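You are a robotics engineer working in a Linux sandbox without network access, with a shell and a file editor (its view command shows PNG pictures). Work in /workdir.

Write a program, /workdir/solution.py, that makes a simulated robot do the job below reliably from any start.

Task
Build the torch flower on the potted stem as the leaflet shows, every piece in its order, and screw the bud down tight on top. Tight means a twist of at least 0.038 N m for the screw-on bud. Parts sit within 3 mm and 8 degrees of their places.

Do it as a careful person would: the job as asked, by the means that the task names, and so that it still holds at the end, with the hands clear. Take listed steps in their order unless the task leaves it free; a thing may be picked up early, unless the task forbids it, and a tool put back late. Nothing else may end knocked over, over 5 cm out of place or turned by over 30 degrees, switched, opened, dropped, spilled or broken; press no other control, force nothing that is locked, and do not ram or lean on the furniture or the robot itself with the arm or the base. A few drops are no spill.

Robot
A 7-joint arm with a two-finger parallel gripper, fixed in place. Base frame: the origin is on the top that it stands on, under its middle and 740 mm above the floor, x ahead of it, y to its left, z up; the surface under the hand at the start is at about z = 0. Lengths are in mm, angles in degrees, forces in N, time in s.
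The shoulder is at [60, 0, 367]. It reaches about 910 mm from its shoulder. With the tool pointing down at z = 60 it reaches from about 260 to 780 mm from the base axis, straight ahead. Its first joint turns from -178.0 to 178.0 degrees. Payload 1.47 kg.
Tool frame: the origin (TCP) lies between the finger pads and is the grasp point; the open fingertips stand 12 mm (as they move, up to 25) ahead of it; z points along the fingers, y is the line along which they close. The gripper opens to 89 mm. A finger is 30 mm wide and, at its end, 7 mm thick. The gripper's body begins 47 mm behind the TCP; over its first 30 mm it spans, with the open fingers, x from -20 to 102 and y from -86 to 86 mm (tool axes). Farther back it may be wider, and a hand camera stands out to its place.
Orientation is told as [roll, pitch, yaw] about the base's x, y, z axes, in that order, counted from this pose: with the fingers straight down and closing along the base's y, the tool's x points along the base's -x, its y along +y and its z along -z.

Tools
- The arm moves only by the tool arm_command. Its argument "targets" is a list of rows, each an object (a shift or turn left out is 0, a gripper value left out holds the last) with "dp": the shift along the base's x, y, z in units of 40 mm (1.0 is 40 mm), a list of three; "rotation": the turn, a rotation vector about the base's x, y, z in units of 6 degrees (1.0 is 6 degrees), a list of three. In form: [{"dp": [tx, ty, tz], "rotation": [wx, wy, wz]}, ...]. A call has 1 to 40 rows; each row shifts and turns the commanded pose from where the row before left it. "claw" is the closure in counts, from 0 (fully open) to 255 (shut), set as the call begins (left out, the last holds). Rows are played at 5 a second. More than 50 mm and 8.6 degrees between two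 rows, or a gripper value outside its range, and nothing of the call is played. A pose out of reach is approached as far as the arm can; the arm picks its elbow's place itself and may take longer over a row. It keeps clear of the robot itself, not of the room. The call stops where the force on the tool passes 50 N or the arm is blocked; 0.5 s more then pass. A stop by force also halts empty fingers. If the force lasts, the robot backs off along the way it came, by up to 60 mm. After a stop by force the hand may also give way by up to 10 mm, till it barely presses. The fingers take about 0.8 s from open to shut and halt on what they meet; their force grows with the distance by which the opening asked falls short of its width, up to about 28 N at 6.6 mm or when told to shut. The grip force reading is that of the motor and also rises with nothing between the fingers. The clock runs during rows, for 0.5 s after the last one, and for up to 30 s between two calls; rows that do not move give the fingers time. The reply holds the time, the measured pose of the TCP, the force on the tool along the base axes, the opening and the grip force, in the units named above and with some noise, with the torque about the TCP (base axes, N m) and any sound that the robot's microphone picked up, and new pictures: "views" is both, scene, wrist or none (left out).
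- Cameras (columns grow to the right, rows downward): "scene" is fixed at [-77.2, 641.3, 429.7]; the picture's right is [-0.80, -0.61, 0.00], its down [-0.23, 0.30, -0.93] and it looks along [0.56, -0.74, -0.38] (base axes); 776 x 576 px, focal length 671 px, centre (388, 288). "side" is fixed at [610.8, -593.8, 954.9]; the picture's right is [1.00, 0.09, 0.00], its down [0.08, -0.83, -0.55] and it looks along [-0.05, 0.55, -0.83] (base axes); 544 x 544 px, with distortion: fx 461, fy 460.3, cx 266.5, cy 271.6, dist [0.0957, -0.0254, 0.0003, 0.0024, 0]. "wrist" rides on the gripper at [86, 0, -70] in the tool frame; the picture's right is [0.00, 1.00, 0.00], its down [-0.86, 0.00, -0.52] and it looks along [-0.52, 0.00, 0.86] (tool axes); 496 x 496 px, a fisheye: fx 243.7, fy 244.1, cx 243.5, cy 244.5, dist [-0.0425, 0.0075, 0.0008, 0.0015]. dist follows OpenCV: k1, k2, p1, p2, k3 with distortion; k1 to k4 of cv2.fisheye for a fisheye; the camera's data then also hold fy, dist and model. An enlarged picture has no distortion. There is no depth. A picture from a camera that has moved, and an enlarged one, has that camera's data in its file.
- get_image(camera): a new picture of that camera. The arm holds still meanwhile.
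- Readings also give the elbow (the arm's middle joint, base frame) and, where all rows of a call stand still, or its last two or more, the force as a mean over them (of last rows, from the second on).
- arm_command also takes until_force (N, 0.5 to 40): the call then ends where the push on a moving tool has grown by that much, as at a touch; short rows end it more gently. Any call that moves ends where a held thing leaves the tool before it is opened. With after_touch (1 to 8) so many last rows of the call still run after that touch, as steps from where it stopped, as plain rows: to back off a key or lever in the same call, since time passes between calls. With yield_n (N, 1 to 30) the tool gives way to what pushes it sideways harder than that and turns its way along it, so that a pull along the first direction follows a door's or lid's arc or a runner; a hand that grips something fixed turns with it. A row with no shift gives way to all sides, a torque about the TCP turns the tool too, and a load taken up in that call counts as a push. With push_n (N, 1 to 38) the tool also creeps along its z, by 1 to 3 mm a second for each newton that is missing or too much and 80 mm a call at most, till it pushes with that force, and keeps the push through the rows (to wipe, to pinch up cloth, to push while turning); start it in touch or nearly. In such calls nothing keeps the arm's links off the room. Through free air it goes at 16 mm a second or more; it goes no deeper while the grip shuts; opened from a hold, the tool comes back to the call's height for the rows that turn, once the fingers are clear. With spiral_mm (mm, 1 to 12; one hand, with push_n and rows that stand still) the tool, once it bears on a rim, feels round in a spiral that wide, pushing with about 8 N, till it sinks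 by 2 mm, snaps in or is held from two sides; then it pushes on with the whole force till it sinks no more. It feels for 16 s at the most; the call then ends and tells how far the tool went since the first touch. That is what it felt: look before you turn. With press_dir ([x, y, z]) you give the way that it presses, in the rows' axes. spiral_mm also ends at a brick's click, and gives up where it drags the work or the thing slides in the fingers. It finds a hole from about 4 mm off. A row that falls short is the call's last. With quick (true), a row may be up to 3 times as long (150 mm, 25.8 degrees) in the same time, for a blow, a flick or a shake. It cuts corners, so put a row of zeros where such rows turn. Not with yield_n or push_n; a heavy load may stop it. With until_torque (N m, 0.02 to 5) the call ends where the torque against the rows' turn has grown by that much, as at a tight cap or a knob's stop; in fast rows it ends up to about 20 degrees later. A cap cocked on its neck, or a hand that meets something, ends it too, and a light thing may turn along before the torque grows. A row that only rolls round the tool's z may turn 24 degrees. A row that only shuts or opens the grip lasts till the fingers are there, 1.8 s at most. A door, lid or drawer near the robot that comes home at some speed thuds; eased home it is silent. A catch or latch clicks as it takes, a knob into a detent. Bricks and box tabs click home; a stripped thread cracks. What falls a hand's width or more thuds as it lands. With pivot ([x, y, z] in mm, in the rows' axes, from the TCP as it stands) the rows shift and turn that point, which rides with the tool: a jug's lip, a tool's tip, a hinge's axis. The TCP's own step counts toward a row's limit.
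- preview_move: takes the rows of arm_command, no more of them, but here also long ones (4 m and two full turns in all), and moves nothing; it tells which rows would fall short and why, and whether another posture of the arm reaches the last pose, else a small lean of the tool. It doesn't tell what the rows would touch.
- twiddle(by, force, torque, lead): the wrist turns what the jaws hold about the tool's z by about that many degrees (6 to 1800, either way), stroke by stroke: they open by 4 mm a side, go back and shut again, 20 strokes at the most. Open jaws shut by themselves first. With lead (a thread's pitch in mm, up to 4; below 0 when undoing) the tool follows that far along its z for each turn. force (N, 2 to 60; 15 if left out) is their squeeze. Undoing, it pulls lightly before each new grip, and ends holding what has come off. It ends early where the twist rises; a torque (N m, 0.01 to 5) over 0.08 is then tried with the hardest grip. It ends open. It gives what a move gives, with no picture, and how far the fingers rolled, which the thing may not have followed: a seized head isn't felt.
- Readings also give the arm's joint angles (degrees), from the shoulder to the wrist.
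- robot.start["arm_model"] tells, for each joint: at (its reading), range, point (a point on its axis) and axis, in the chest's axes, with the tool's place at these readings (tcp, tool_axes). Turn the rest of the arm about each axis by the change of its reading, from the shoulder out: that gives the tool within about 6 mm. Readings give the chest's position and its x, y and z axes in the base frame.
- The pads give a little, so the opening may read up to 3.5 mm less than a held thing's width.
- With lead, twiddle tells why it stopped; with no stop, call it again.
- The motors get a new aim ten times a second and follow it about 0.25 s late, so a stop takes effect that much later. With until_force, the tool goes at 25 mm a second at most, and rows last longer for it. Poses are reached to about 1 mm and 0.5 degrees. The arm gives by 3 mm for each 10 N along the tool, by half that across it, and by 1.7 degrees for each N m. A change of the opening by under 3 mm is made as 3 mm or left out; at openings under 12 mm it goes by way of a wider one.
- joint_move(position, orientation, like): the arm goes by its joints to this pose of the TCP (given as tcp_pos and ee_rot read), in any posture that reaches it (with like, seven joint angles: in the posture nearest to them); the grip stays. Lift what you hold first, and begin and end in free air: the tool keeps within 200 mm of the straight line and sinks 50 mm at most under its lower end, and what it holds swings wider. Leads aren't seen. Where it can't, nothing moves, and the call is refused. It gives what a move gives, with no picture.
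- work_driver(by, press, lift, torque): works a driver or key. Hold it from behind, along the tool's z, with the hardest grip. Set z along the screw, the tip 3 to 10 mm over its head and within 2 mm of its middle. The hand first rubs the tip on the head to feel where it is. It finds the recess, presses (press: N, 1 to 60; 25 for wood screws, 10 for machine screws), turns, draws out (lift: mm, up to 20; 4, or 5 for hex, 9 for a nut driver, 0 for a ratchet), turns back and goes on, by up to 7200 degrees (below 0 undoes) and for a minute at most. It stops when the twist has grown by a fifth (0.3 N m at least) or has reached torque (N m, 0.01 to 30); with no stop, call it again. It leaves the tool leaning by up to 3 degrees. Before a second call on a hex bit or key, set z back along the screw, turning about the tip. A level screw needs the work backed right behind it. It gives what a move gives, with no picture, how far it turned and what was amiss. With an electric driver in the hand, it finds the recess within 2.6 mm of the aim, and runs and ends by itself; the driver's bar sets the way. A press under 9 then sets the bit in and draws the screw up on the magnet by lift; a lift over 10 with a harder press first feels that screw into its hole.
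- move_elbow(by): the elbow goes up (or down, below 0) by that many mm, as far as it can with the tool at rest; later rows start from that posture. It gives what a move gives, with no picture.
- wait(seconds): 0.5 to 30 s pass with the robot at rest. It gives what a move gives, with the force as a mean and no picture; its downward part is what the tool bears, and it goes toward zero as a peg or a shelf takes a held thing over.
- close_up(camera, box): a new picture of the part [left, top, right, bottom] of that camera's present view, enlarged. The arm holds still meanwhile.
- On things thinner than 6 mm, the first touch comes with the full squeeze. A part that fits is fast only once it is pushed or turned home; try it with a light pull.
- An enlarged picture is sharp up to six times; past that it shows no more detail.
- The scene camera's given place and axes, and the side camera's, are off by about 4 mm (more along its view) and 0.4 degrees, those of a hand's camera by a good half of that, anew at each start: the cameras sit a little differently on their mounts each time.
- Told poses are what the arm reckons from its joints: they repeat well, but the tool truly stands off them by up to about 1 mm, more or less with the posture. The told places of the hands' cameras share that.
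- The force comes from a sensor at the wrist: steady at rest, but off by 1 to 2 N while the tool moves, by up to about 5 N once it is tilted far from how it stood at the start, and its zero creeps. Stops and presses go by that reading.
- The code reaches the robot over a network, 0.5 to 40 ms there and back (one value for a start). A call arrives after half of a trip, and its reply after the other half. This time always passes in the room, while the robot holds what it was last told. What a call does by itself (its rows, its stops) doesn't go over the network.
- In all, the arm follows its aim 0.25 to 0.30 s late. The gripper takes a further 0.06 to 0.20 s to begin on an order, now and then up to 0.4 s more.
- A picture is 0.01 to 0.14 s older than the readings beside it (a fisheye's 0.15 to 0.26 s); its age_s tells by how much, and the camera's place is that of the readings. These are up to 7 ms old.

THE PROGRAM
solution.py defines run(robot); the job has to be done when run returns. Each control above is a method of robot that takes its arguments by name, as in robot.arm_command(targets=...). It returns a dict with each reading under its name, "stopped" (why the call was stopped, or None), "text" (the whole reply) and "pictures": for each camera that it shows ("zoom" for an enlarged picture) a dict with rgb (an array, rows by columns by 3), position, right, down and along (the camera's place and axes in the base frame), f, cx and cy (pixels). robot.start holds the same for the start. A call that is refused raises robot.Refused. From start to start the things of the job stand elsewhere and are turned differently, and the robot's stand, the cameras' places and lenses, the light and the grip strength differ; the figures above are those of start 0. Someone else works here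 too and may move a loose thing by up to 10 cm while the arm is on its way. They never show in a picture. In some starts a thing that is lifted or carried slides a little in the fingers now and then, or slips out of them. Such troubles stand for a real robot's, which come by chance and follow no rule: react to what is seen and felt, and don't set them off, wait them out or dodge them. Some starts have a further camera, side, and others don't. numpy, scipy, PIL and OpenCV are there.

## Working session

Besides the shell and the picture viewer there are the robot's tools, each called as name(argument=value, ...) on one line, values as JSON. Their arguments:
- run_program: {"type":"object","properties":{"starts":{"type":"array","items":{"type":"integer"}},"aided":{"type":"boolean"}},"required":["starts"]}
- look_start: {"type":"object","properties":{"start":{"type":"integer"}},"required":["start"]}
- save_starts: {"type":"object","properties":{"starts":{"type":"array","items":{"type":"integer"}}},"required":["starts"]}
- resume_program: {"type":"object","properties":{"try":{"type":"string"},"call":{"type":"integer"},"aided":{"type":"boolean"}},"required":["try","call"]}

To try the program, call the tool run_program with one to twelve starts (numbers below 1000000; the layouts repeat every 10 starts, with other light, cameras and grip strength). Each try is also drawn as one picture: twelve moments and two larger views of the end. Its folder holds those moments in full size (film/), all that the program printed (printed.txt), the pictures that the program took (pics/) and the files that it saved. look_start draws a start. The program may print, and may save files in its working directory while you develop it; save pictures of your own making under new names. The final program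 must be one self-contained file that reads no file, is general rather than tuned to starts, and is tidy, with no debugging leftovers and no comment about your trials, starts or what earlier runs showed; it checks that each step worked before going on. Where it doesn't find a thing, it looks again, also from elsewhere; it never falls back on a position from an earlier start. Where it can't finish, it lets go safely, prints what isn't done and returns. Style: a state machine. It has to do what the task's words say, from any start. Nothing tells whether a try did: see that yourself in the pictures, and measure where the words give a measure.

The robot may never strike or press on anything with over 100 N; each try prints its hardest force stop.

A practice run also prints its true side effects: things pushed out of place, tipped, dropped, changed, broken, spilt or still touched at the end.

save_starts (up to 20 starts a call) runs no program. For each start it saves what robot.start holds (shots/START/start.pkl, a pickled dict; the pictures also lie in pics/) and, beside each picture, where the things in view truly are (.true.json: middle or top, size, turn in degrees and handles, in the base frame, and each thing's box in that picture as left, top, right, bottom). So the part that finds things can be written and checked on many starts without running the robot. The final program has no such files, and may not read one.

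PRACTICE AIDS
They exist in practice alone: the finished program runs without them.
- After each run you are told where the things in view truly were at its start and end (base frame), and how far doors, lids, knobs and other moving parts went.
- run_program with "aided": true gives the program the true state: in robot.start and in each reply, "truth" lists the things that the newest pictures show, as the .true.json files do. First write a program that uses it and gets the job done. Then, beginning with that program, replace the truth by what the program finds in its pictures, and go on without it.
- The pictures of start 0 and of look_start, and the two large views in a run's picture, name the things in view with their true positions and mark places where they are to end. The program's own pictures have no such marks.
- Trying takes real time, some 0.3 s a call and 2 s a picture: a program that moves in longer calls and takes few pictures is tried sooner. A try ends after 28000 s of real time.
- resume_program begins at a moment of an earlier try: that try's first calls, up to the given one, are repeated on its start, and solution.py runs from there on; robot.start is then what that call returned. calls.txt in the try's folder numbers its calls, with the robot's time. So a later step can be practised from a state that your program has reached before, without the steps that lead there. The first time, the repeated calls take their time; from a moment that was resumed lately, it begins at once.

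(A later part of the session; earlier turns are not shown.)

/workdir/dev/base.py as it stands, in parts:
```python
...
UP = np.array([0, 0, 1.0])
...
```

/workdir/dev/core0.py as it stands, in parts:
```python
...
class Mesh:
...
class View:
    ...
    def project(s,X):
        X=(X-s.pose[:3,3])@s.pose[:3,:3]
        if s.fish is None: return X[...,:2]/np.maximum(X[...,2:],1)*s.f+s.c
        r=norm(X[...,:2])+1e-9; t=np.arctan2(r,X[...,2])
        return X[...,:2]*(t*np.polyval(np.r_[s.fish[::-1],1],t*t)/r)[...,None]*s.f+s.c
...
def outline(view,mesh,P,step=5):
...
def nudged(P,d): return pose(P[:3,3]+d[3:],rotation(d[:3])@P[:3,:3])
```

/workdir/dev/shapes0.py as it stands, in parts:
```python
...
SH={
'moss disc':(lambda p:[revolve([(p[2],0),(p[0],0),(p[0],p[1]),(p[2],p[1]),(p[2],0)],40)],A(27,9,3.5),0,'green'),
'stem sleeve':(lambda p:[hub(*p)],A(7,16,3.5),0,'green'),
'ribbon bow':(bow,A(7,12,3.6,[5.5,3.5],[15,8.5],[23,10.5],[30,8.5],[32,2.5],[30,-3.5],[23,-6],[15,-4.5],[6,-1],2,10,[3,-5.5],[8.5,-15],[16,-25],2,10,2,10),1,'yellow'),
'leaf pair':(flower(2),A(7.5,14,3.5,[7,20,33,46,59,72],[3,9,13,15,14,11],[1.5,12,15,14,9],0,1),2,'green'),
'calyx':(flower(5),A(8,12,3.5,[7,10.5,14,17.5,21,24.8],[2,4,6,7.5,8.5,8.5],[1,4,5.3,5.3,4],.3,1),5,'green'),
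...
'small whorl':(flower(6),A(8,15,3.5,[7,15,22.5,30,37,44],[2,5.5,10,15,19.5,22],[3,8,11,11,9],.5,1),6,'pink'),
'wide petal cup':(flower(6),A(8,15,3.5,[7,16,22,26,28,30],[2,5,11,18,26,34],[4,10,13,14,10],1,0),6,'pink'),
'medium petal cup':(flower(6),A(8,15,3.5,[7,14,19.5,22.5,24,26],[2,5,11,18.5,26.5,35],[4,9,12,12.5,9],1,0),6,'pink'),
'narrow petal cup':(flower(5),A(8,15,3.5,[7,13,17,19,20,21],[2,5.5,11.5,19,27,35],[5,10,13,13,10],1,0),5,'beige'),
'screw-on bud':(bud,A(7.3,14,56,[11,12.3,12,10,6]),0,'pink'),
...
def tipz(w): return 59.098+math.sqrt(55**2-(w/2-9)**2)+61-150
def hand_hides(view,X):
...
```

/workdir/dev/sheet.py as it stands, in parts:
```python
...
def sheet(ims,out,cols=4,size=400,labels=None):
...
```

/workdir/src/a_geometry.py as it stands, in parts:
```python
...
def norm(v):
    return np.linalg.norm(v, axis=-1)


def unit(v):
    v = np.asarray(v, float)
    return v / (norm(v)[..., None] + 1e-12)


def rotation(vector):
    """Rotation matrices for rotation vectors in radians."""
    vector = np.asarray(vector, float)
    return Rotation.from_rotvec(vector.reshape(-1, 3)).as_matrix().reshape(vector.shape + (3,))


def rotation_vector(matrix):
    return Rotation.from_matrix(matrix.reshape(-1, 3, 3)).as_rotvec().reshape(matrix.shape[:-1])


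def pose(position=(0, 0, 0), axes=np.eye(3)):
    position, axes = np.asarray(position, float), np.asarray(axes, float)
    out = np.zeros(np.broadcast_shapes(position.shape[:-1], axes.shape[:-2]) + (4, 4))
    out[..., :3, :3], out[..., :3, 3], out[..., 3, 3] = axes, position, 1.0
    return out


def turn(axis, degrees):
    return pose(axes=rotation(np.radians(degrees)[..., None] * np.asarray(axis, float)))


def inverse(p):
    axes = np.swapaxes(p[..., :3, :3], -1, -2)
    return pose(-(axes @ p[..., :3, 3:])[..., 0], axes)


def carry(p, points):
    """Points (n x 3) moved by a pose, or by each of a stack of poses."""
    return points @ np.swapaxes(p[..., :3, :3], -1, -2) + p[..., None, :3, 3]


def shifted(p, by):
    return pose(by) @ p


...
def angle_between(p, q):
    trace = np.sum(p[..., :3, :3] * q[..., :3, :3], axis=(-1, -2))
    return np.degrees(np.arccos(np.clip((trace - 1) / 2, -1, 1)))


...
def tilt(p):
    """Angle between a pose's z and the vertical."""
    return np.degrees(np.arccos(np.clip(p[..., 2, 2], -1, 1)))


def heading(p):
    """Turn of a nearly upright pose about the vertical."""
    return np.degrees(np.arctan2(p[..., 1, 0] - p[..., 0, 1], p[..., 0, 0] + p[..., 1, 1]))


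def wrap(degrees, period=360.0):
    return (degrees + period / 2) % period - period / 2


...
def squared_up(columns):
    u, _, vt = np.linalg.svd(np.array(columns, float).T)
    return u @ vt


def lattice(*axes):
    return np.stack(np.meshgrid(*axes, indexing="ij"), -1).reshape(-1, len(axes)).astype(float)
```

View /workdir/v/a.png

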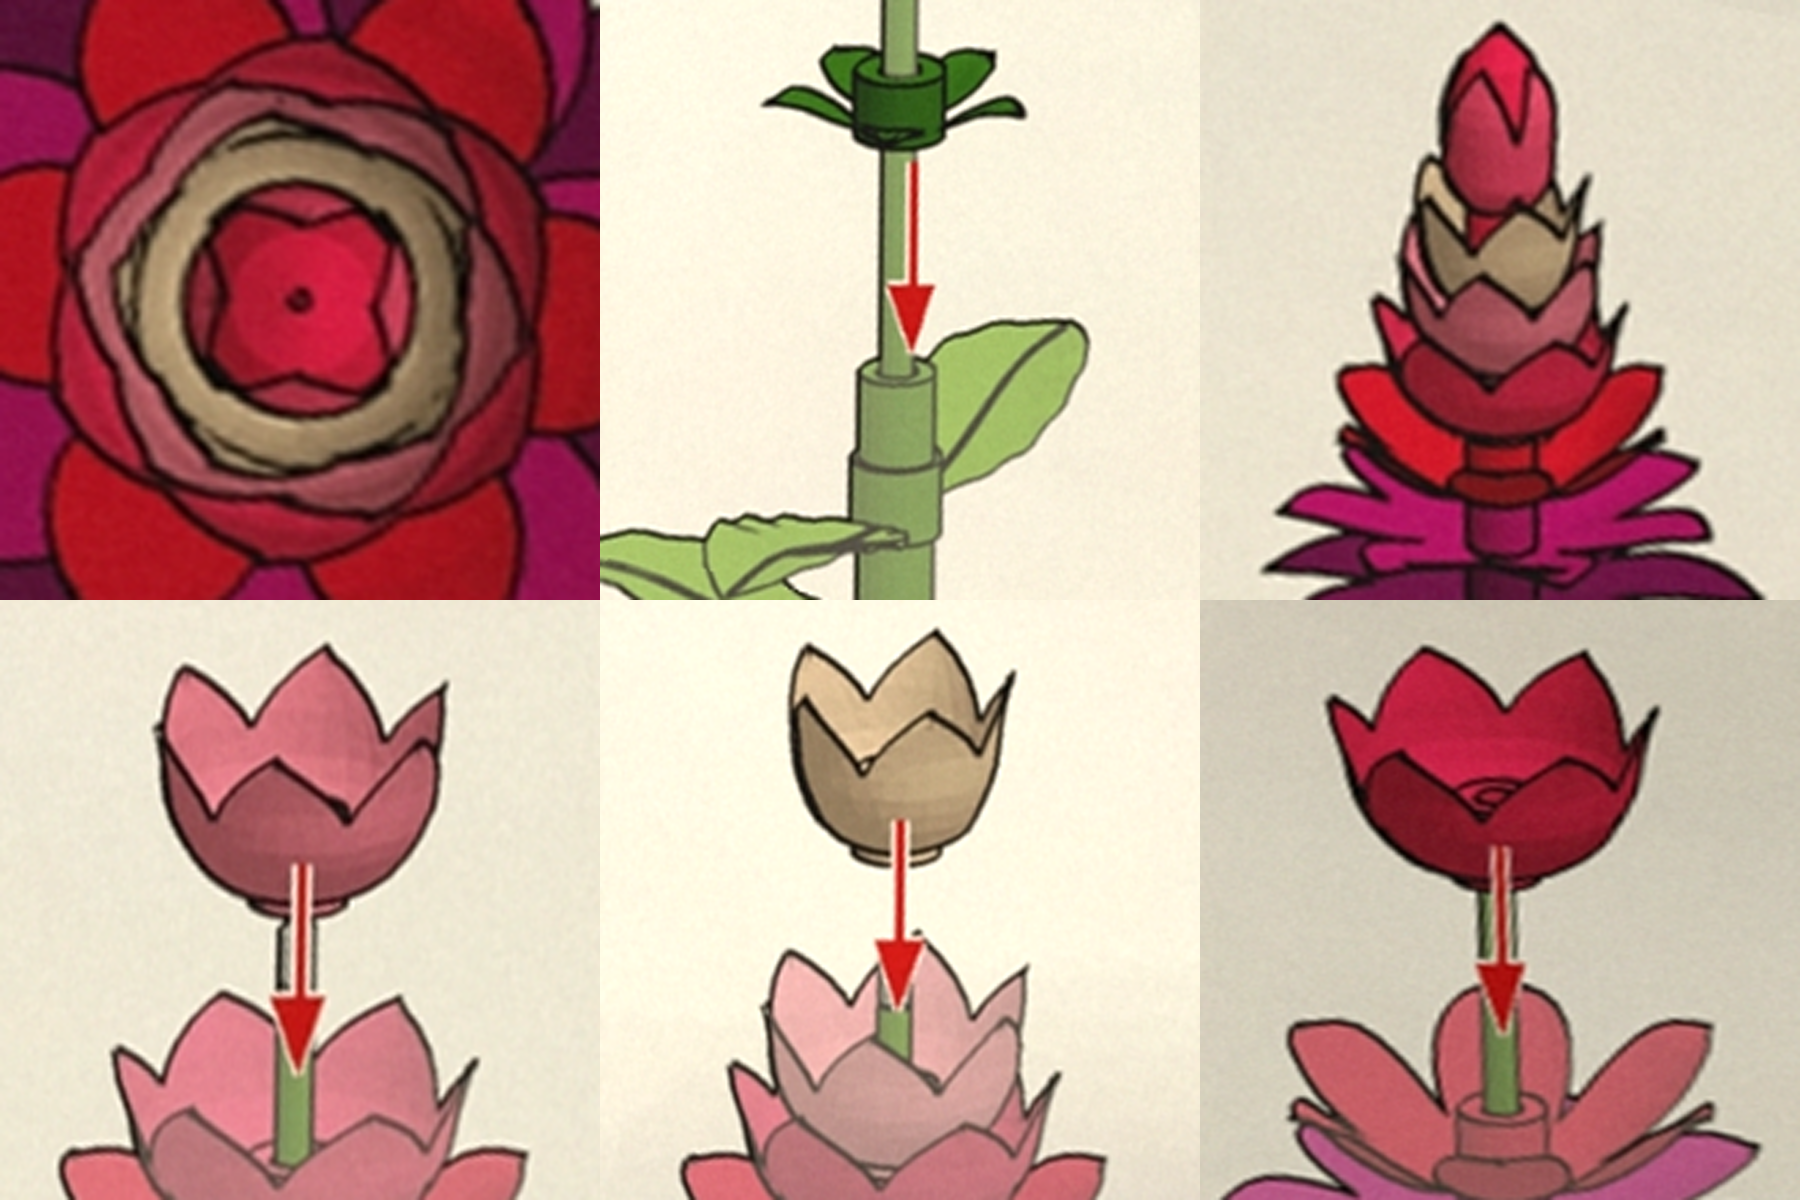

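```bash
cd /workdir; cat > dev/t7.py <<'E'
from shapes0 import *
import glob
F=pickle.load(open('dev/fit.pkl','rb')); st={}
def ab(img):
    l=np.log(img+4); return np.stack([l[...,0]-l[...,1],l[...,2]-l[...,1],l.mean(-1)],-1)
for r in sorted(glob.glob('runs/009*')):
    D=pickle.load(open(r+'/log.pkl','rb'))
    S=[ab(View(l['pic']).img)[120:380,60:430].reshape(-1,3) for l in D['log'] if l['tag']=='survey']; S=np.concatenate(S)
    w=(S[:,0]>.1)&(S[:,0]<.4)&(abs(S[:,1]+1.9*S[:,0])<.25); m=np.median(S[w],0); d=S[w,1]+1.9*S[w,0]
    g=(abs(S[:,0])<.09)&(S[:,2]>4)&(S[:,1]>-.25); print(r[-2:],m,'d',np.percentile(d,[1,10,50,90,99]),'a',np.percentile(S[w,0],[1,10,90,99]),'grey',np.percentile(S[g,0],[10,50,90]),np.percentile(S[g,1],[10,50,90]))
    if (r[5:],496) not in F['cam']: continue
    for i in F['inst']:
        if i['run']!=r[5:]: continue
        me=Mesh(SH[i['name']][0](F['par'][i['name']]))
        for l in D['log']:
            if l['tag']!='tile': continue
            v=View(l['pic'],l['last']); v.wrist=True; v.pose=v.told@nudged(np.eye(4),F['cam'][r[5:],496]); u=v.project(i['P'][:3,3])
            if (u<60).any() or (u>436).any() or hand_hides(v,carry(i['P'],me.V)).any(): continue
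            k=cv2.erode(outline(v,me,i['P'])[4],np.ones((3,3)))>0
            x=ab(v.img)[k]; st.setdefault(i['name'],[]).append(x-[m[0]-.19,m[1]+.39,0])
for n,x in st.items():
    x=[k for k in x if len(k)]; med=np.array([np.median(k,0) for k in x]); x=np.concatenate(x); P=[3,25,50,75,97]
    print(f'{n[:12]:13}a',np.percentile(x[:,0],P),'b',np.percentile(x[:,1],P),'d',np.percentile(x[:,1]+1.9*x[:,0],P),'med',med.min(0)[:2],med.max(0)[:2])
E
python3 dev/t7.py
```

```text
20 [ 0.14 -0.35  4.74] d [-0.18 -0.12 -0.08 -0.01  0.08] a [0.1  0.12 0.19 0.26] grey [-0.01  0.    0.07] [-0.17 -0.1  -0.07]
21 [ 0.19 -0.37  4.7 ] d [-0.11 -0.05 -0.01  0.08  0.18] a [0.12 0.15 0.25 0.32] grey [0.04 0.06 0.07] [-0.14 -0.12 -0.09]
22 [ 0.17 -0.34  4.73] d [-0.12 -0.08 -0.03  0.03  0.14] a [0.1  0.13 0.22 0.29] grey [0.01 0.03 0.07] [-0.15 -0.11 -0.08]
23 [ 0.17 -0.34  4.71] d [-0.13 -0.07 -0.03  0.05  0.17] a [0.1  0.13 0.21 0.29] grey [0.01 0.03 0.06] [-0.13 -0.1  -0.07]
24 [ 0.16 -0.33  4.71] d [-0.12 -0.09 -0.03  0.05  0.15] a [0.1  0.12 0.21 0.28] grey [-0.    0.02  0.07] [-0.12 -0.09 -0.06]
25 [ 0.19 -0.36  4.73] d [-0.09 -0.05  0.    0.07  0.19] a [0.11 0.15 0.26 0.33] grey [0.03 0.05 0.08] [-0.15 -0.12 -0.08]
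26 [ 0.18 -0.36  4.76] d [-0.14 -0.07 -0.03  0.07  0.15] a [0.11 0.14 0.22 0.28] grey [0.02 0.03 0.05] [-0.12 -0.09 -0.06]
27 [ 0.19 -0.35  4.84] d [-0.1  -0.05  0.    0.09  0.18] a [0.11 0.15 0.24 0.31] grey [0.04 0.05 0.07] [-0.13 -0.11 -0.08]
28 [ 0.19 -0.31  4.73] d [-0.05 -0.01  0.05  0.13  0.21] a [0.11 0.15 0.24 0.31] grey [0.03 0.05 0.08] [-0.09 -0.07 -0.04]
29 [ 0.19 -0.35  4.75] d [-0.15 -0.06  0.    0.08  0.2 ] a [0.11 0.15 0.25 0.31] grey [0.03 0.05 0.07] [-0.14 -0.12 -0.09]
pot          a [-0.71  0.03  0.03  0.04  0.62] b [-1.94 -0.34 -0.13 -0.12 -0.09] d [-3.31 -0.07 -0.06 -0.03  0.64] med [ 0.03 -0.14] [ 0.03 -0.1 ]
medium whorl a [2.09 2.78 2.87 2.94 3.13] b [1.6  2.33 2.41 2.48 2.61] d [5.57 7.63 7.86 8.05 8.55] med [2.73 2.27] [2.95 2.5 ]
small whorl  a [1.73 2.43 2.52 2.61 3.12] b [0.36 1.06 1.14 1.19 1.26] d [3.65 5.73 5.95 6.13 7.07] med [2.46 1.1 ] [2.58 1.2 ]
screw-on bud a [0.22 0.89 0.97 1.56 2.07] b [-0.43  0.29  0.32  0.64  0.97] d [-0.01  1.98  2.16  3.63  4.87] med [0.91 0.27] [1.01 0.34]
stem sleeve  a [-1.18 -0.8  -0.63 -0.57 -0.17] b [-2.47 -2.07 -1.92 -1.74 -1.06] d [-4.52 -3.56 -3.15 -2.86 -1.41] med [-0.78 -2.07] [-0.49 -1.54]
large whorl  a [1.56 2.38 2.45 2.51 2.63] b [1.14 2.03 2.1  2.16 2.26] d [4.09 6.55 6.77 6.93 7.25] med [2.3  1.93] [2.49 2.16]
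narrow petal a [0.11 0.15 0.17 0.19 0.3 ] b [-0.49 -0.28 -0.24 -0.22 -0.19] d [0.01 0.06 0.07 0.09 0.12] med [ 0.16 -0.27] [ 0.17 -0.22]
moss disc    a [-0.24 -0.22 -0.21 -0.2  -0.01] b [-1.65 -1.52 -1.45 -1.38 -1.15] d [-2.07 -1.93 -1.85 -1.76 -1.22] med [-0.22 -1.46] [-0.2  -1.43]
calyx        a [-1.09 -0.7  -0.64 -0.59 -0.25] b [-2.54 -2.31 -2.2  -1.94 -1.09] d [-4.49 -3.65 -3.43 -3.07 -1.57] med [-0.67 -2.24] [-0.63 -1.97]
leaf pair    a [-0.74 -0.53 -0.51 -0.49 -0.42] b [-2.63 -2.43 -2.3  -2.21 -1.74] d [-3.99 -3.44 -3.27 -3.15 -2.63] med [-0.52 -2.41] [-0.49 -2.24]
wide petal c a [1.22 1.59 1.73 1.93 2.83] b [0.42 0.69 0.78 0.87 1.19] d [2.78 3.73 4.08 4.5  6.55] med [1.6  0.72] [1.86 0.84]
medium petal a [0.19 0.59 0.65 0.73 1.02] b [-0.15  0.09  0.12  0.15  0.21] d [0.16 1.21 1.35 1.5  2.05] med [0.61 0.09] [0.71 0.15]
```

```bash
cd /workdir; cat > dev/t8.py <<'E'
from shapes0 import *; from sheet import sheet
import glob
ims=[];H=np.zeros((200,200));H2=H.copy()
for r in sorted(glob.glob('runs/009*'))[0:10]:
    D=pickle.load(open(r+'/log.pkl','rb')); t=[t for t in D['known'] if 'narrow' in t['name']][0]; c=np.array(t['centre'])
    V=[View(l['pic'],l['last']) for l in D['log'] if l['tag']=='tile']
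    V=[v for v in V if (v.project(c)>40).all() and (v.project(c)<456).all()]
    if not V: continue
    v=min(V,key=lambda v:norm(v.pose[:3,3]-c))
    l=np.log(cv2.GaussianBlur(v.rgb.astype(np.float32),(0,0),1.5)+4); a,b=l[...,0]-l[...,1],l[...,2]-l[...,1]
    w=(a>.05)&(a<.4)&(abs(b+1.9*a)<.25); a=a-np.median(a[w]); b=b-np.median(b[w])
    if r[-1] in '04589':
        ims+=[v.rgb,np.clip(np.dstack([128+800*a,128+800*(b+a*1.0),128+800*(b+1.0*a)]),0,255).astype(np.uint8)]
    u=v.project(c); k=np.hypot(*(np.indices(a.shape)[::-1]-u[:,None,None]))<14*v.f[0]/norm(v.pose[:3,3]-c)
    H+=np.histogram2d(-b[~k],a[~k],200,[[-.4,.4],[-.4,.4]])[0]; H2+=np.histogram2d(-b[k],a[k],200,[[-.4,.4],[-.4,.4]])[0]
h=np.dstack([np.log1p(H2)/np.log1p(H2.max()),np.log1p(H)/np.log1p(H.max()),0*H]); h[::25,:,2]=.6; h[:,::25,2]=.6
sheet(ims+[(h*255).astype(np.uint8)],'v/a.png',4,420)
E
python3 dev/t8.py
```

```text
(no output)
```

View /workdir/v/a.png

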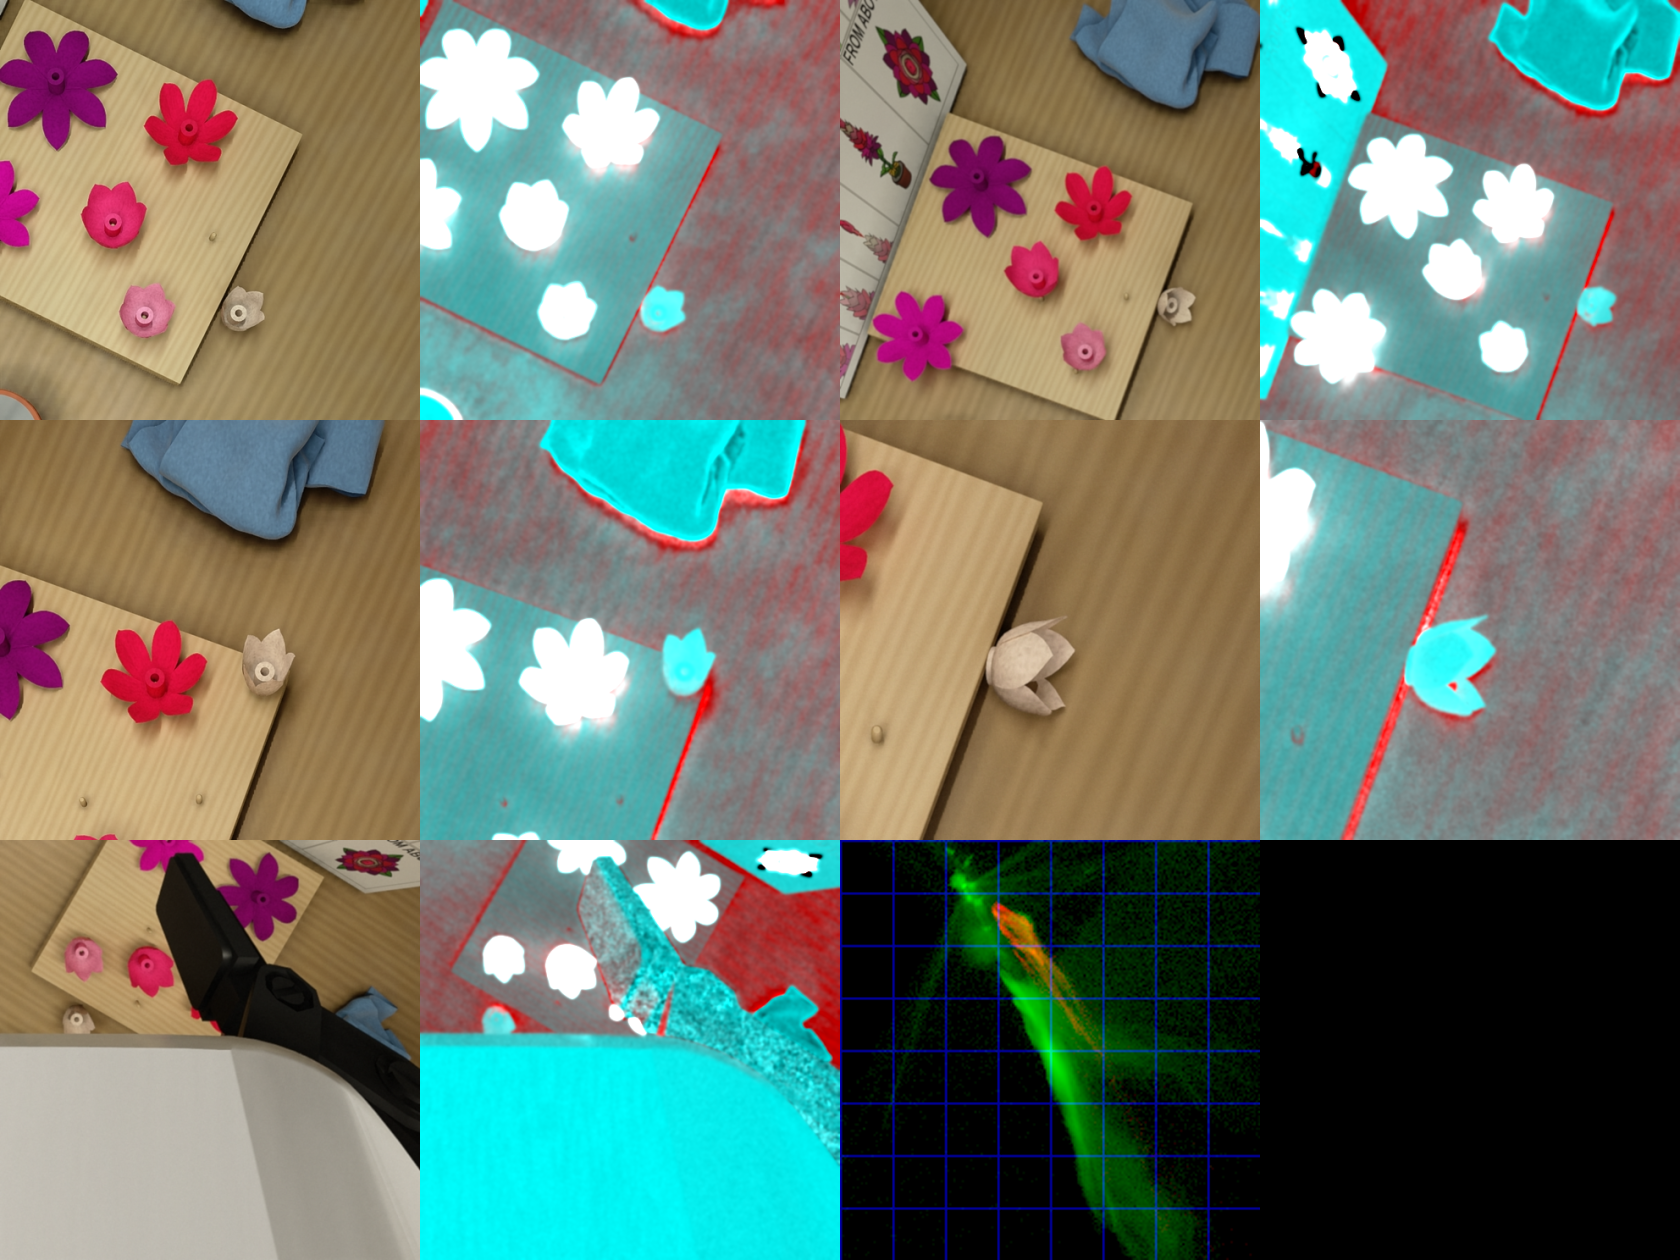

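```bash
cd /workdir; cat > dev/t9.py <<'E'
from shapes0 import *; from sheet import sheet
import glob
for r in sorted(glob.glob('runs/009*'))[:4]:
    D=pickle.load(open(r+'/log.pkl','rb')); V=[View(l['pic'],l['last']) for l in D['log']]
    M=np.array([inverse(v.tool)@v.told for v in V]); Rm=squared_up(M[:,:3,:3].mean(0).T)
    A=np.concatenate([np.hstack([v.told[:3,:3]@Rm.T,np.eye(3)]) for v in V]); y=np.concatenate([v.told[:3,3]-v.tool[:3,3] for v in V])
    x=np.linalg.lstsq(A,y,rcond=None)[0]; print(r,x,(y-A@x).reshape(-1,3).std(0),np.degrees(rotation_vector(M[:,:3,:3]@Rm.T)).std(0),np.degrees(np.arcsin(Rm[0,2])),Rm[:,0])
print(D['log'][3]['last']['text']); print(D['start'].keys()); print(D['start']['arm_model'])
L=[l for l in pickle.load(open('runs/007_start1/log.pkl','rb')) if l['tag']=='hand']; F=pickle.load(open('dev/fit.pkl','rb'))
def boxes(w):
    t=tipz(w); w/=2
    B=[[[-15,w,t-37],[15,w+7,t]],[[-15,w,t-45],[15,w+14,t-14]],[[-18,w+2,t-80],[18,w+44,t-42]]]
    B+=[[[a[0],-b[1],a[2]],[b[0],-a[1],b[2]]] for a,b in B]
    return np.array(B+[[[-22,-52,-90],[29,52,-47]],[[-38,-52,-150],[38,52,-90]],[[-57,-18,-122],[-30,18,-79]],[[72,-22,-98],[110,22,-62]],[[30,-16,-125],[80,16,-90]],[[-42,-42,-290],[42,42,-150]]],float)
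ims=[]
for l in L:
    v=View(l['pic'],l['last']); v.pose=v.told@nudged(np.eye(4),F['cam']['007_start1',576]); im=np.ascontiguousarray((255*(v.rgb/255.)**.5).astype(np.uint8))
    for lo,hi in boxes(v.w):
        c=lattice(*np.c_[lo,hi]); u=v.project(carry(v.tool,c)).round().astype(int)
        for i in range(8):
            for j in (1,2,4):
                if not i&j: cv2.line(im,tuple(u[i]),tuple(u[i+j]),(0,255,0),1)
    ims.append(im[:,90:690])
sheet(ims[:4],'v/a.png',2,700)
E
python3 dev/t9.py
```

```text
runs/009_start20 [ 85.75   0.02 -70.26   0.43   0.37  -0.14] [0.18 0.13 0.18] [0.04 0.04 0.03] -31.171237094193685 [0. 1. 0.]
runs/009_start21 [ 85.72   0.05 -70.43   0.06  -0.46  -0.34] [0.1  0.12 0.17] [0.04 0.04 0.03] -31.150795787846985 [0. 1. 0.]
runs/009_start22 [ 85.61   0.01 -69.97  -0.36  -0.62   0.18] [0.11 0.19 0.17] [0.06 0.05 0.03] -31.198398577571098 [-0.  1. -0.]
runs/009_start23 [ 85.57  -0.01 -70.08   0.65   0.05   0.02] [0.17 0.11 0.12] [0.04 0.06 0.03] -31.148137226528757 [0. 1. 0.]
time: 8.2
tcp_pos: [266.1, 356.8, 315.7]
ee_rot: [-0.1, 31.0, -120.2]
force: [-1.1, -0.3, -1.2]
mean force: [-1.04, -0.32, -1.03]
torque: [0.14, -0.19, -0.05]
grip_width: 89.0
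grasp_force: 0.1
joint angles: [59.9, -28.1, 0.1, 158.3, 0.1, 18.8, 0.1]
elbow: [14.1, -79.0, 650.0]
joints allow a turn about the tool's z of: [210.0, -220.0]
chest position: [0.1, -0.0, 367.1]
chest axes: [[1.0, 0.0, 0.0], [0.0, 1.0, 0.0], [0.0, 0.0, 1.0]]
dict_keys(['stopped', 'text', 'time', 'tcp_pos', 'ee_rot', 'force', 'torque', 'grip_width', 'grasp_force', 'joint angles', 'elbow', 'chest position', 'chest axes', 'truth', 'pictures', 'arm_model'])
{'at': [-52.99, -8.43, 23.44, 134.08, 4.14, 53.76, 147.74], 'range': [[-175.0, 175.0], [-116.0, 118.0], [-175.0, 175.0], [-3.0, 181.0], [-175.0, 175.0], [-95.0, 178.0], [-175.0, 175.0]], 'point': [[60.0, 0.0, 0.0], [60.0, 0.0, 0.0], [34.1, 34.3, 289.9], [79.5, 8.8, 296.9], [354.7, -158.1, 156.7], [354.7, -158.1, 156.7], [419.0, -198.6, 59.6]], 'axis': [[0.0, 0.0, 1.0], [0.7986, 0.6019, 0.0], [-0.0883, 0.1171, 0.9892], [0.4958, 0.8665, -0.0583], [0.682, -0.4301, -0.5915], [0.5333, 0.8459, -0.0001], [-0.0004, 0.0001, -1.0]], 'slides': [False, False, False, False, False, False, False], 'tcp': [418.9, -198.6, -90.2], 'tool_axes': [[-1.0, -0.0005, 0.0004], [-0.0005, 1.0, 0.0001], [-0.0004, 0.0001, -1.0]]}
```

View /workdir/v/a.png

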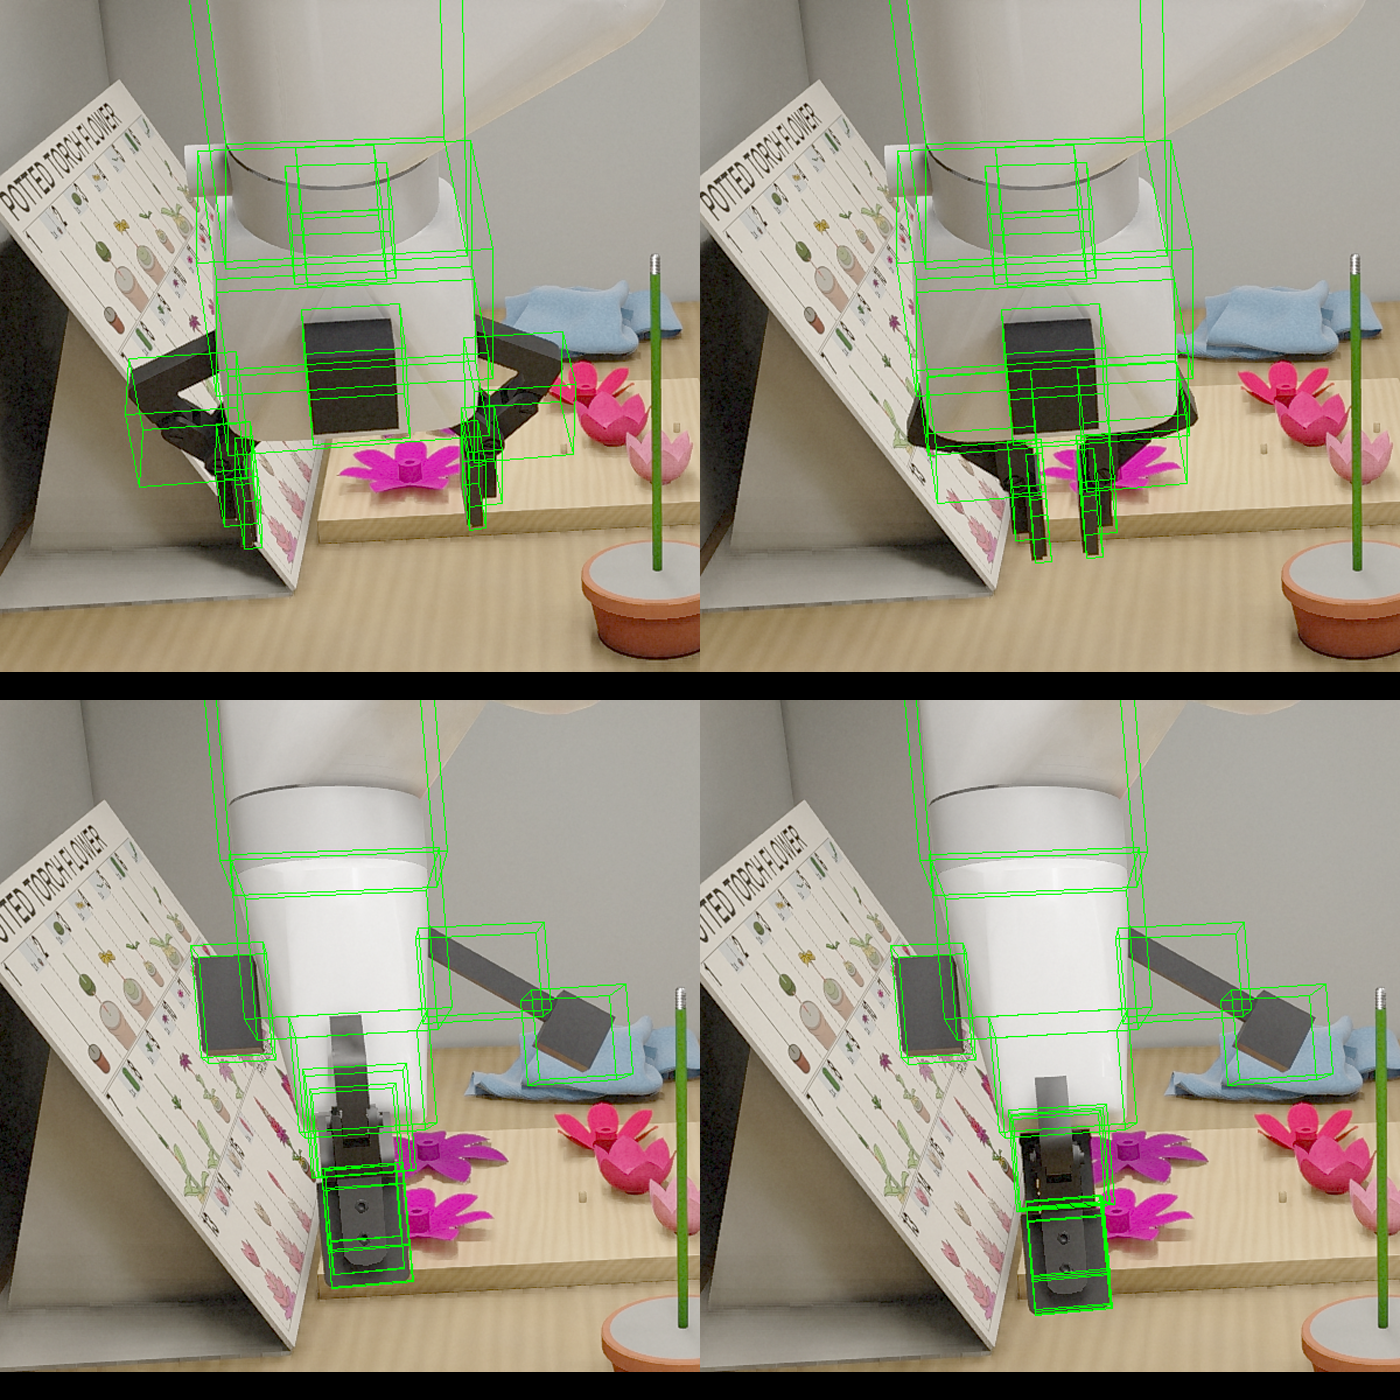

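```bash
cd /workdir; python3 - <<'E'
import pickle
F=pickle.load(open('dev/fit.pkl','rb'))
for n,p in F['par'].items():
    if len(p)==22: print(n,p[3:].round(2).tolist())
    elif len(p)<10: print(n,p.round(2).tolist())
E
cat > src/b_shapes.py <<'E'

# ---------------------------------------------------------------------------------------------
# The kit.  A part's frame has its origin under the hub, z along the bore, x through a petal.
# ---------------------------------------------------------------------------------------------

BORE = 3.6
SOIL, STEM_TOP, POT_RADIUS = 42.0, 237.0, 46.0
BOARD_TOP, BOARD_SIZES = 18.0, ((244, 280), (270, 300))


class Mesh:
    """A surface made of tubes: grids of points whose rings are closed."""

    def __init__(self, tubes):
        quads, edges, neighbours = [], [], []
        vertex_count = quad_count = 0
        for tube in tubes:
            rings, around = tube.shape[:2]
            v = np.arange(rings * around).reshape(rings, around) + vertex_count
            q = np.arange((rings - 1) * around).reshape(rings - 1, around) + quad_count
            w = np.roll(v, -1, 1)
            quads.append(np.dstack([v[:-1], w[:-1], w[1:], v[1:]]).reshape(-1, 4))
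            for edge, beside in (((w[:-1], w[1:]), 1), ((v[1:], w[1:]), 0)):
                edges.append(np.dstack(edge).reshape(-1, 2))
                neighbours.append(np.dstack([q, np.roll(q, -1, beside)]).reshape(-1, 2))
            vertex_count += v.size
            quad_count += q.size
        self.vertices = np.concatenate([tube.reshape(-1, 3) for tube in tubes])
        self.quads, self.edges, self.neighbours = map(np.concatenate, (quads, edges, neighbours))

    def surface(self, spacing):
        """Points that cover the surface evenly."""
        found = []
        for a, b, c, d in self.vertices[self.quads]:
            s, t = (np.linspace(0, 1, int(max(norm(e), norm(f)) * 1.5 / spacing) + 2)
                    for e, f in ((b - a, c - d), (d - a, c - b)))
            s, t = s[:, None, None], t[:, None]
            found.append(((a + s * (b - a)) * (1 - t) + (d + s * (c - d)) * t).reshape(-1, 3))
        found = np.concatenate(found)
        return found[np.unique(np.round(found / spacing), axis=0, return_index=True)[1]]


def spline(knots, count):
    return CubicSpline(np.linspace(0, 1, len(knots)), knots)(np.linspace(0, 1, count))


def revolved(profile, sides=24):
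    radius, z = np.array(profile, float).T[..., None]
    angle = np.linspace(0, 2 * np.pi, sides, endpoint=False)
    return np.dstack([radius * np.cos(angle), radius * np.sin(angle), z + 0 * angle])


def hub(radius, height, sides=24):
    return revolved([(BORE, 0), (radius, 0), (radius, height), (BORE, height), (BORE, 0)], sides)


def petals(count, radii, heights, half_widths, bend, curl):
    """A ring of thin petals; bend wraps them round the axis and curl lifts their edges."""
    r, z, w = spline(np.c_[radii, heights, half_widths + [0]], 11).T[..., None]
    y = w * np.array([-1, -0.5, 0, 0.5, 1, 0.5, 0, -0.5])
    lift = curl * y * y / 100 + np.minimum(w, 1) * 0.15 * np.array([0, 1, 1, 1, 0, -1, -1, -1])
    arc = bend * y / r
    slope = unit(np.gradient(np.c_[r, z], axis=0))
    petal = np.dstack([r - y * np.sin(arc / 2) * np.sinc(arc / 2 / np.pi) - lift * slope[:, 1:],
                       y * np.sinc(arc / np.pi), z + lift * slope[:, :1]])
    return [petal @ turn(UP, 360 * k / count)[:3, :3].T for k in range(count)]


def ribbons(knots, count):
    """A band that stands on edge along a curve, and its mirror image."""
    line = spline(knots, count)
    side = unit(np.gradient(line, axis=0))[:, ::-1] * [0.15, -0.15]
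    band = np.stack([np.c_[line + s * side, np.full(count, z)]
                     for s, z in ((1, 2.2), (1, 9.8), (-1, 9.8), (-1, 2.2))], 1)
    ends = band.mean(1, keepdims=True).repeat(4, 1)
    band = np.concatenate([ends[:1], band, ends[-1:]])
    return [band, band * [-1, 1, 1]]


class Kind:
    """One sort of part.

    colour, tint: its colour family and its usual log chroma.
    rise:         what it adds to the height of the stack.
    folds:        how often it repeats in a turn (0: it is round).
    grips:        where the pads may bear, as (half width, lowest z, highest z, directions).
    two_way:      it is the same after half a turn about its y.
    """

    def __init__(self, name, tubes, colour, tint=None, rise=0, folds=0, grips=(), two_way=False):
        self.name, self.colour, self.tint, self.rise = name, colour, tint, rise
        self.folds, self.grips, self.two_way = folds, grips, two_way
        self.mesh = Mesh(tubes)
        self.radius = norm(self.mesh.vertices[:, :2]).max()
        self.height = self.mesh.vertices[:, 2].max()
        self.middle = self.height / 2 * UP
        self.extent = norm(self.mesh.vertices - self.middle).max()
        self.cell = self.extent / 14
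        self.points = self.mesh.surface(min(2.0, 0.7 * self.cell))


ALL_ROUND = np.arange(0, 360, 15)
ACROSS, ALONG = np.array([0, 180]), np.array([90, 270])

MOSS = Kind("moss disc", [hub(27, 9, 40)], "green", (-0.21, -1.45), 9, 0,
            [(27, 0, 9, ALL_ROUND)], two_way=True)
BOW = Kind("ribbon bow",
           [hub(7, 12), *ribbons([(3.1, -5.2), (11.4, -13.1), (15.9, -24.9)], 6),
            *ribbons([(6.5, 2.4), (14.9, 9.9), (22, 11.9), (30.4, 8), (32.9, 2), (31, -4.6),
                      (24.8, -6), (15.3, -3.6), (6, -1.1)], 17)],
           "yellow", (0.28, -1.8), 12, 1, [(7, 0, 12, ACROSS), (33, 2.2, 9.8, ALONG)],
           two_way=True)
LEAVES = Kind("leaf pair",
              [hub(8, 14), *petals(2, [6.9, 20.3, 32.9, 46.1, 59.3, 72.3],
                                   [3.5, 7.9, 12, 15.7, 15.5, 12.8],
                                   [1.9, 12.2, 14.8, 13.8, 9.2], 0, -0.2)],
              "green", (-0.51, -2.3), 14, 2, [(8, 0, 14, ALL_ROUND)])
SLEEVE = Kind("stem sleeve", [hub(6.85, 16)], "green", (-0.63, -1.9), 16, 0,
              [(6.85, 0, 16, ALL_ROUND)], two_way=True)
CALYX = Kind("calyx",
             [hub(8, 12), *petals(5, [7, 10.3, 14.2, 17.7, 20.6, 24.4],
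                                  [1.7, 3.7, 5.8, 7.5, 7.8, 7.4],
                                  [1.1, 4.5, 5.9, 5.5, 3.9], 0.3, 0.8)],
             "green", (-0.64, -2.2), 12, 5, [(8, 0, 12, ALL_ROUND)])
LARGE_WHORL = Kind("large whorl",
                   [hub(8, 15), *petals(7, [7, 19, 29, 40.3, 50.7, 60.2],
                                        [2, 4, 6.2, 6.3, 4.9, 1.6],
                                        [3, 9.5, 12.5, 13.2, 10], 0.3, 1.2)],
                   "pink", (2.45, 2.1), 15, 7, [(8, 0, 15, ALL_ROUND)])
MEDIUM_WHORL = Kind("medium whorl",
                    [hub(8, 15), *petals(7, [7, 16, 25.4, 34.8, 43.5, 52.2],
                                         [2, 4.9, 7.2, 9.8, 12.1, 11.2],
                                         [3, 8, 11.5, 12.2, 9.6], 0.2, 0.6)],
                    "pink", (2.87, 2.4), 15, 7, [(8, 0, 15, ALL_ROUND)])
SMALL_WHORL = Kind("small whorl",
                   [hub(8, 15), *petals(6, [7, 15.8, 24.5, 32.2, 37.8, 43.2],
                                        [2.1, 3.4, 7.6, 13.3, 19.1, 22.1],
                                        [3.1, 8.3, 11.5, 12.1, 9.5], 0.4, 1.6)],
                   "pink", (2.52, 1.14), 15, 6, [(8, 0, 15, ALL_ROUND)])
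WIDE_CUP = Kind("wide petal cup",
                [hub(8, 15), *petals(6, [7, 16.2, 22.8, 25.5, 27, 29.5],
                                     [2.3, 5.5, 12.3, 18.3, 25.6, 33.1],
                                     [4, 11, 14, 14.1, 10.4], 0.8, 0.1)],
                "pink", (1.73, 0.78), 15, 6, [(26, 17, 30, np.arange(0, 360, 60))])
MEDIUM_CUP = Kind("medium petal cup",
                  [hub(8, 15), *petals(6, [7, 13.9, 19.2, 21.7, 22.9, 25.3],
                                       [2.3, 5.2, 11.8, 18.5, 26.1, 34.1],
                                       [4, 9.3, 12.8, 12.2, 8.8], 0.9, -0.2)],
                  "pink", (0.65, 0.12), 15, 6, [(22, 17, 30, np.arange(0, 360, 60))])
NARROW_CUP = Kind("narrow petal cup",
                  [hub(8, 15), *petals(5, [7, 12.8, 16.5, 18.1, 18.9, 20.8],
                                       [2.1, 5.3, 12.2, 18.9, 26.1, 34.1],
                                       [5, 10.1, 12.5, 12.3, 8.7], 1, -0.3)],
                  "beige", (0.17, -0.24), 15, 5, [(19, 17, 30, np.arange(0, 360, 18))])
BUD = Kind("screw-on bud",
           [revolved([(0, 8), (3, 8), (3, 0), (7.5, 0), *zip(
               spline([7.5, 12.3, 12.9, 13, 11.3, 6.8, 0], 13), np.linspace(11.7, 56.8, 13))])],
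           "pink", (1.0, 0.33), 0, 0, [(12.5, 20, 38, ALL_ROUND)])

POT = Kind("pot", [revolved([(0, 0), (36.6, 0), (41.9, 31.9), (POT_RADIUS, 31.9), (POT_RADIUS, 41),
                             (44.1, SOIL), (0, SOIL)], 40)], "clay")
STEM = Kind("stem", [revolved([(0, SOIL), *[(3, z) for z in np.linspace(SOIL, STEM_TOP - 2.1, 12)],
                               (1.8, STEM_TOP), (0, STEM_TOP)])], "stem")

# The leaflet: the pieces from the soil up, each with its turn about the stem from the bow's.
LEAFLET = [(MOSS, 0), (BOW, 0), (LEAVES, 0), (SLEEVE, 0), (LEAVES, 90), (SLEEVE, 0), (CALYX, 0),
           (LARGE_WHORL, 28.6), (MEDIUM_WHORL, 3), (SMALL_WHORL, 55.5), (WIDE_CUP, 23.5),
           (MEDIUM_CUP, 47), (NARROW_CUP, 26), (BUD, 0)]


class Thing:
    """A part and where it is."""

    def __init__(self, kind, where):
        self.kind, self.pose = kind, where

    @property
    def middle(self):
        return carry(self.pose, self.kind.middle[None])[0]

    @property
    def points(self):
        return carry(self.pose, self.kind.points)

E
cat > src/c_hand.py <<'E'

# ---------------------------------------------------------------------------------------------
# The hand and the arm.
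# ---------------------------------------------------------------------------------------------

WIDEST = 88.9
CAMERA = pose((85.65, 0, -70.2), np.array([[0, 1, 0], [-0.85564, 0, -0.51757],
                                           [-0.51757, 0, 0.85564]]).T)
BODY_BOXES = np.array([
    [(-21, -52, -75), (29, 52, -47)], [(-30, -52, -110), (34, 52, -75)],
    [(-38, -52, -150), (38, 52, -110)], [(-57, -18, -121), (-30, 18, -79)],
    [(-42, -58, -175), (42, 58, -150)], [(-44, -44, -200), (44, 44, -175)],
    [(74, -20, -97), (97, 20, -70)], [(86, -20, -90), (103, 20, -64)],
    [(95, -20, -95), (109, 20, -72)], [(34, -12, -125), (58, 12, -103)],
    [(58, -12, -112), (80, 12, -90)]], float)


def tip_reach(opening):
    """How far the fingertips stand ahead of the TCP."""
    return math.sqrt(55 ** 2 - (opening / 2 - 9) ** 2) - 29.9


def finger_boxes(opening, closing_to=None):
    """The room that the fingers take, on their way to a smaller opening if one is given."""
    closing_to = opening if closing_to is None else closing_to
    inner, outer, tip = closing_to / 2, opening / 2, max(tip_reach(opening), tip_reach(closing_to))
    one = np.array([[(-15, inner, tip - 45), (15, outer + 7, tip)],
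                    [(-10, inner, tip - 45), (10, outer + 13, tip - 10)],
                    [(-18, inner + 2, tip - 58), (18, outer + 28, tip - 38)],
                    [(-18, inner + 2, tip - 85), (18, outer + 44, tip - 55)]])
    return np.concatenate([one, np.sort(one * [1, -1, 1], axis=1)])


def hand_boxes(opening, closing_to=None):
    return np.concatenate([finger_boxes(opening, closing_to), BODY_BOXES])


def box_skin(boxes, spacings):
    """Points on the faces of boxes."""
    found = []
    for (low, high), spacing in zip(boxes, spacings):
        points = lattice(*(np.linspace(a, b, int((b - a) / spacing) + 2) for a, b in zip(low, high)))
        found.append(points[(np.isclose(points, low) | np.isclose(points, high)).any(1)])
    return np.concatenate(found)


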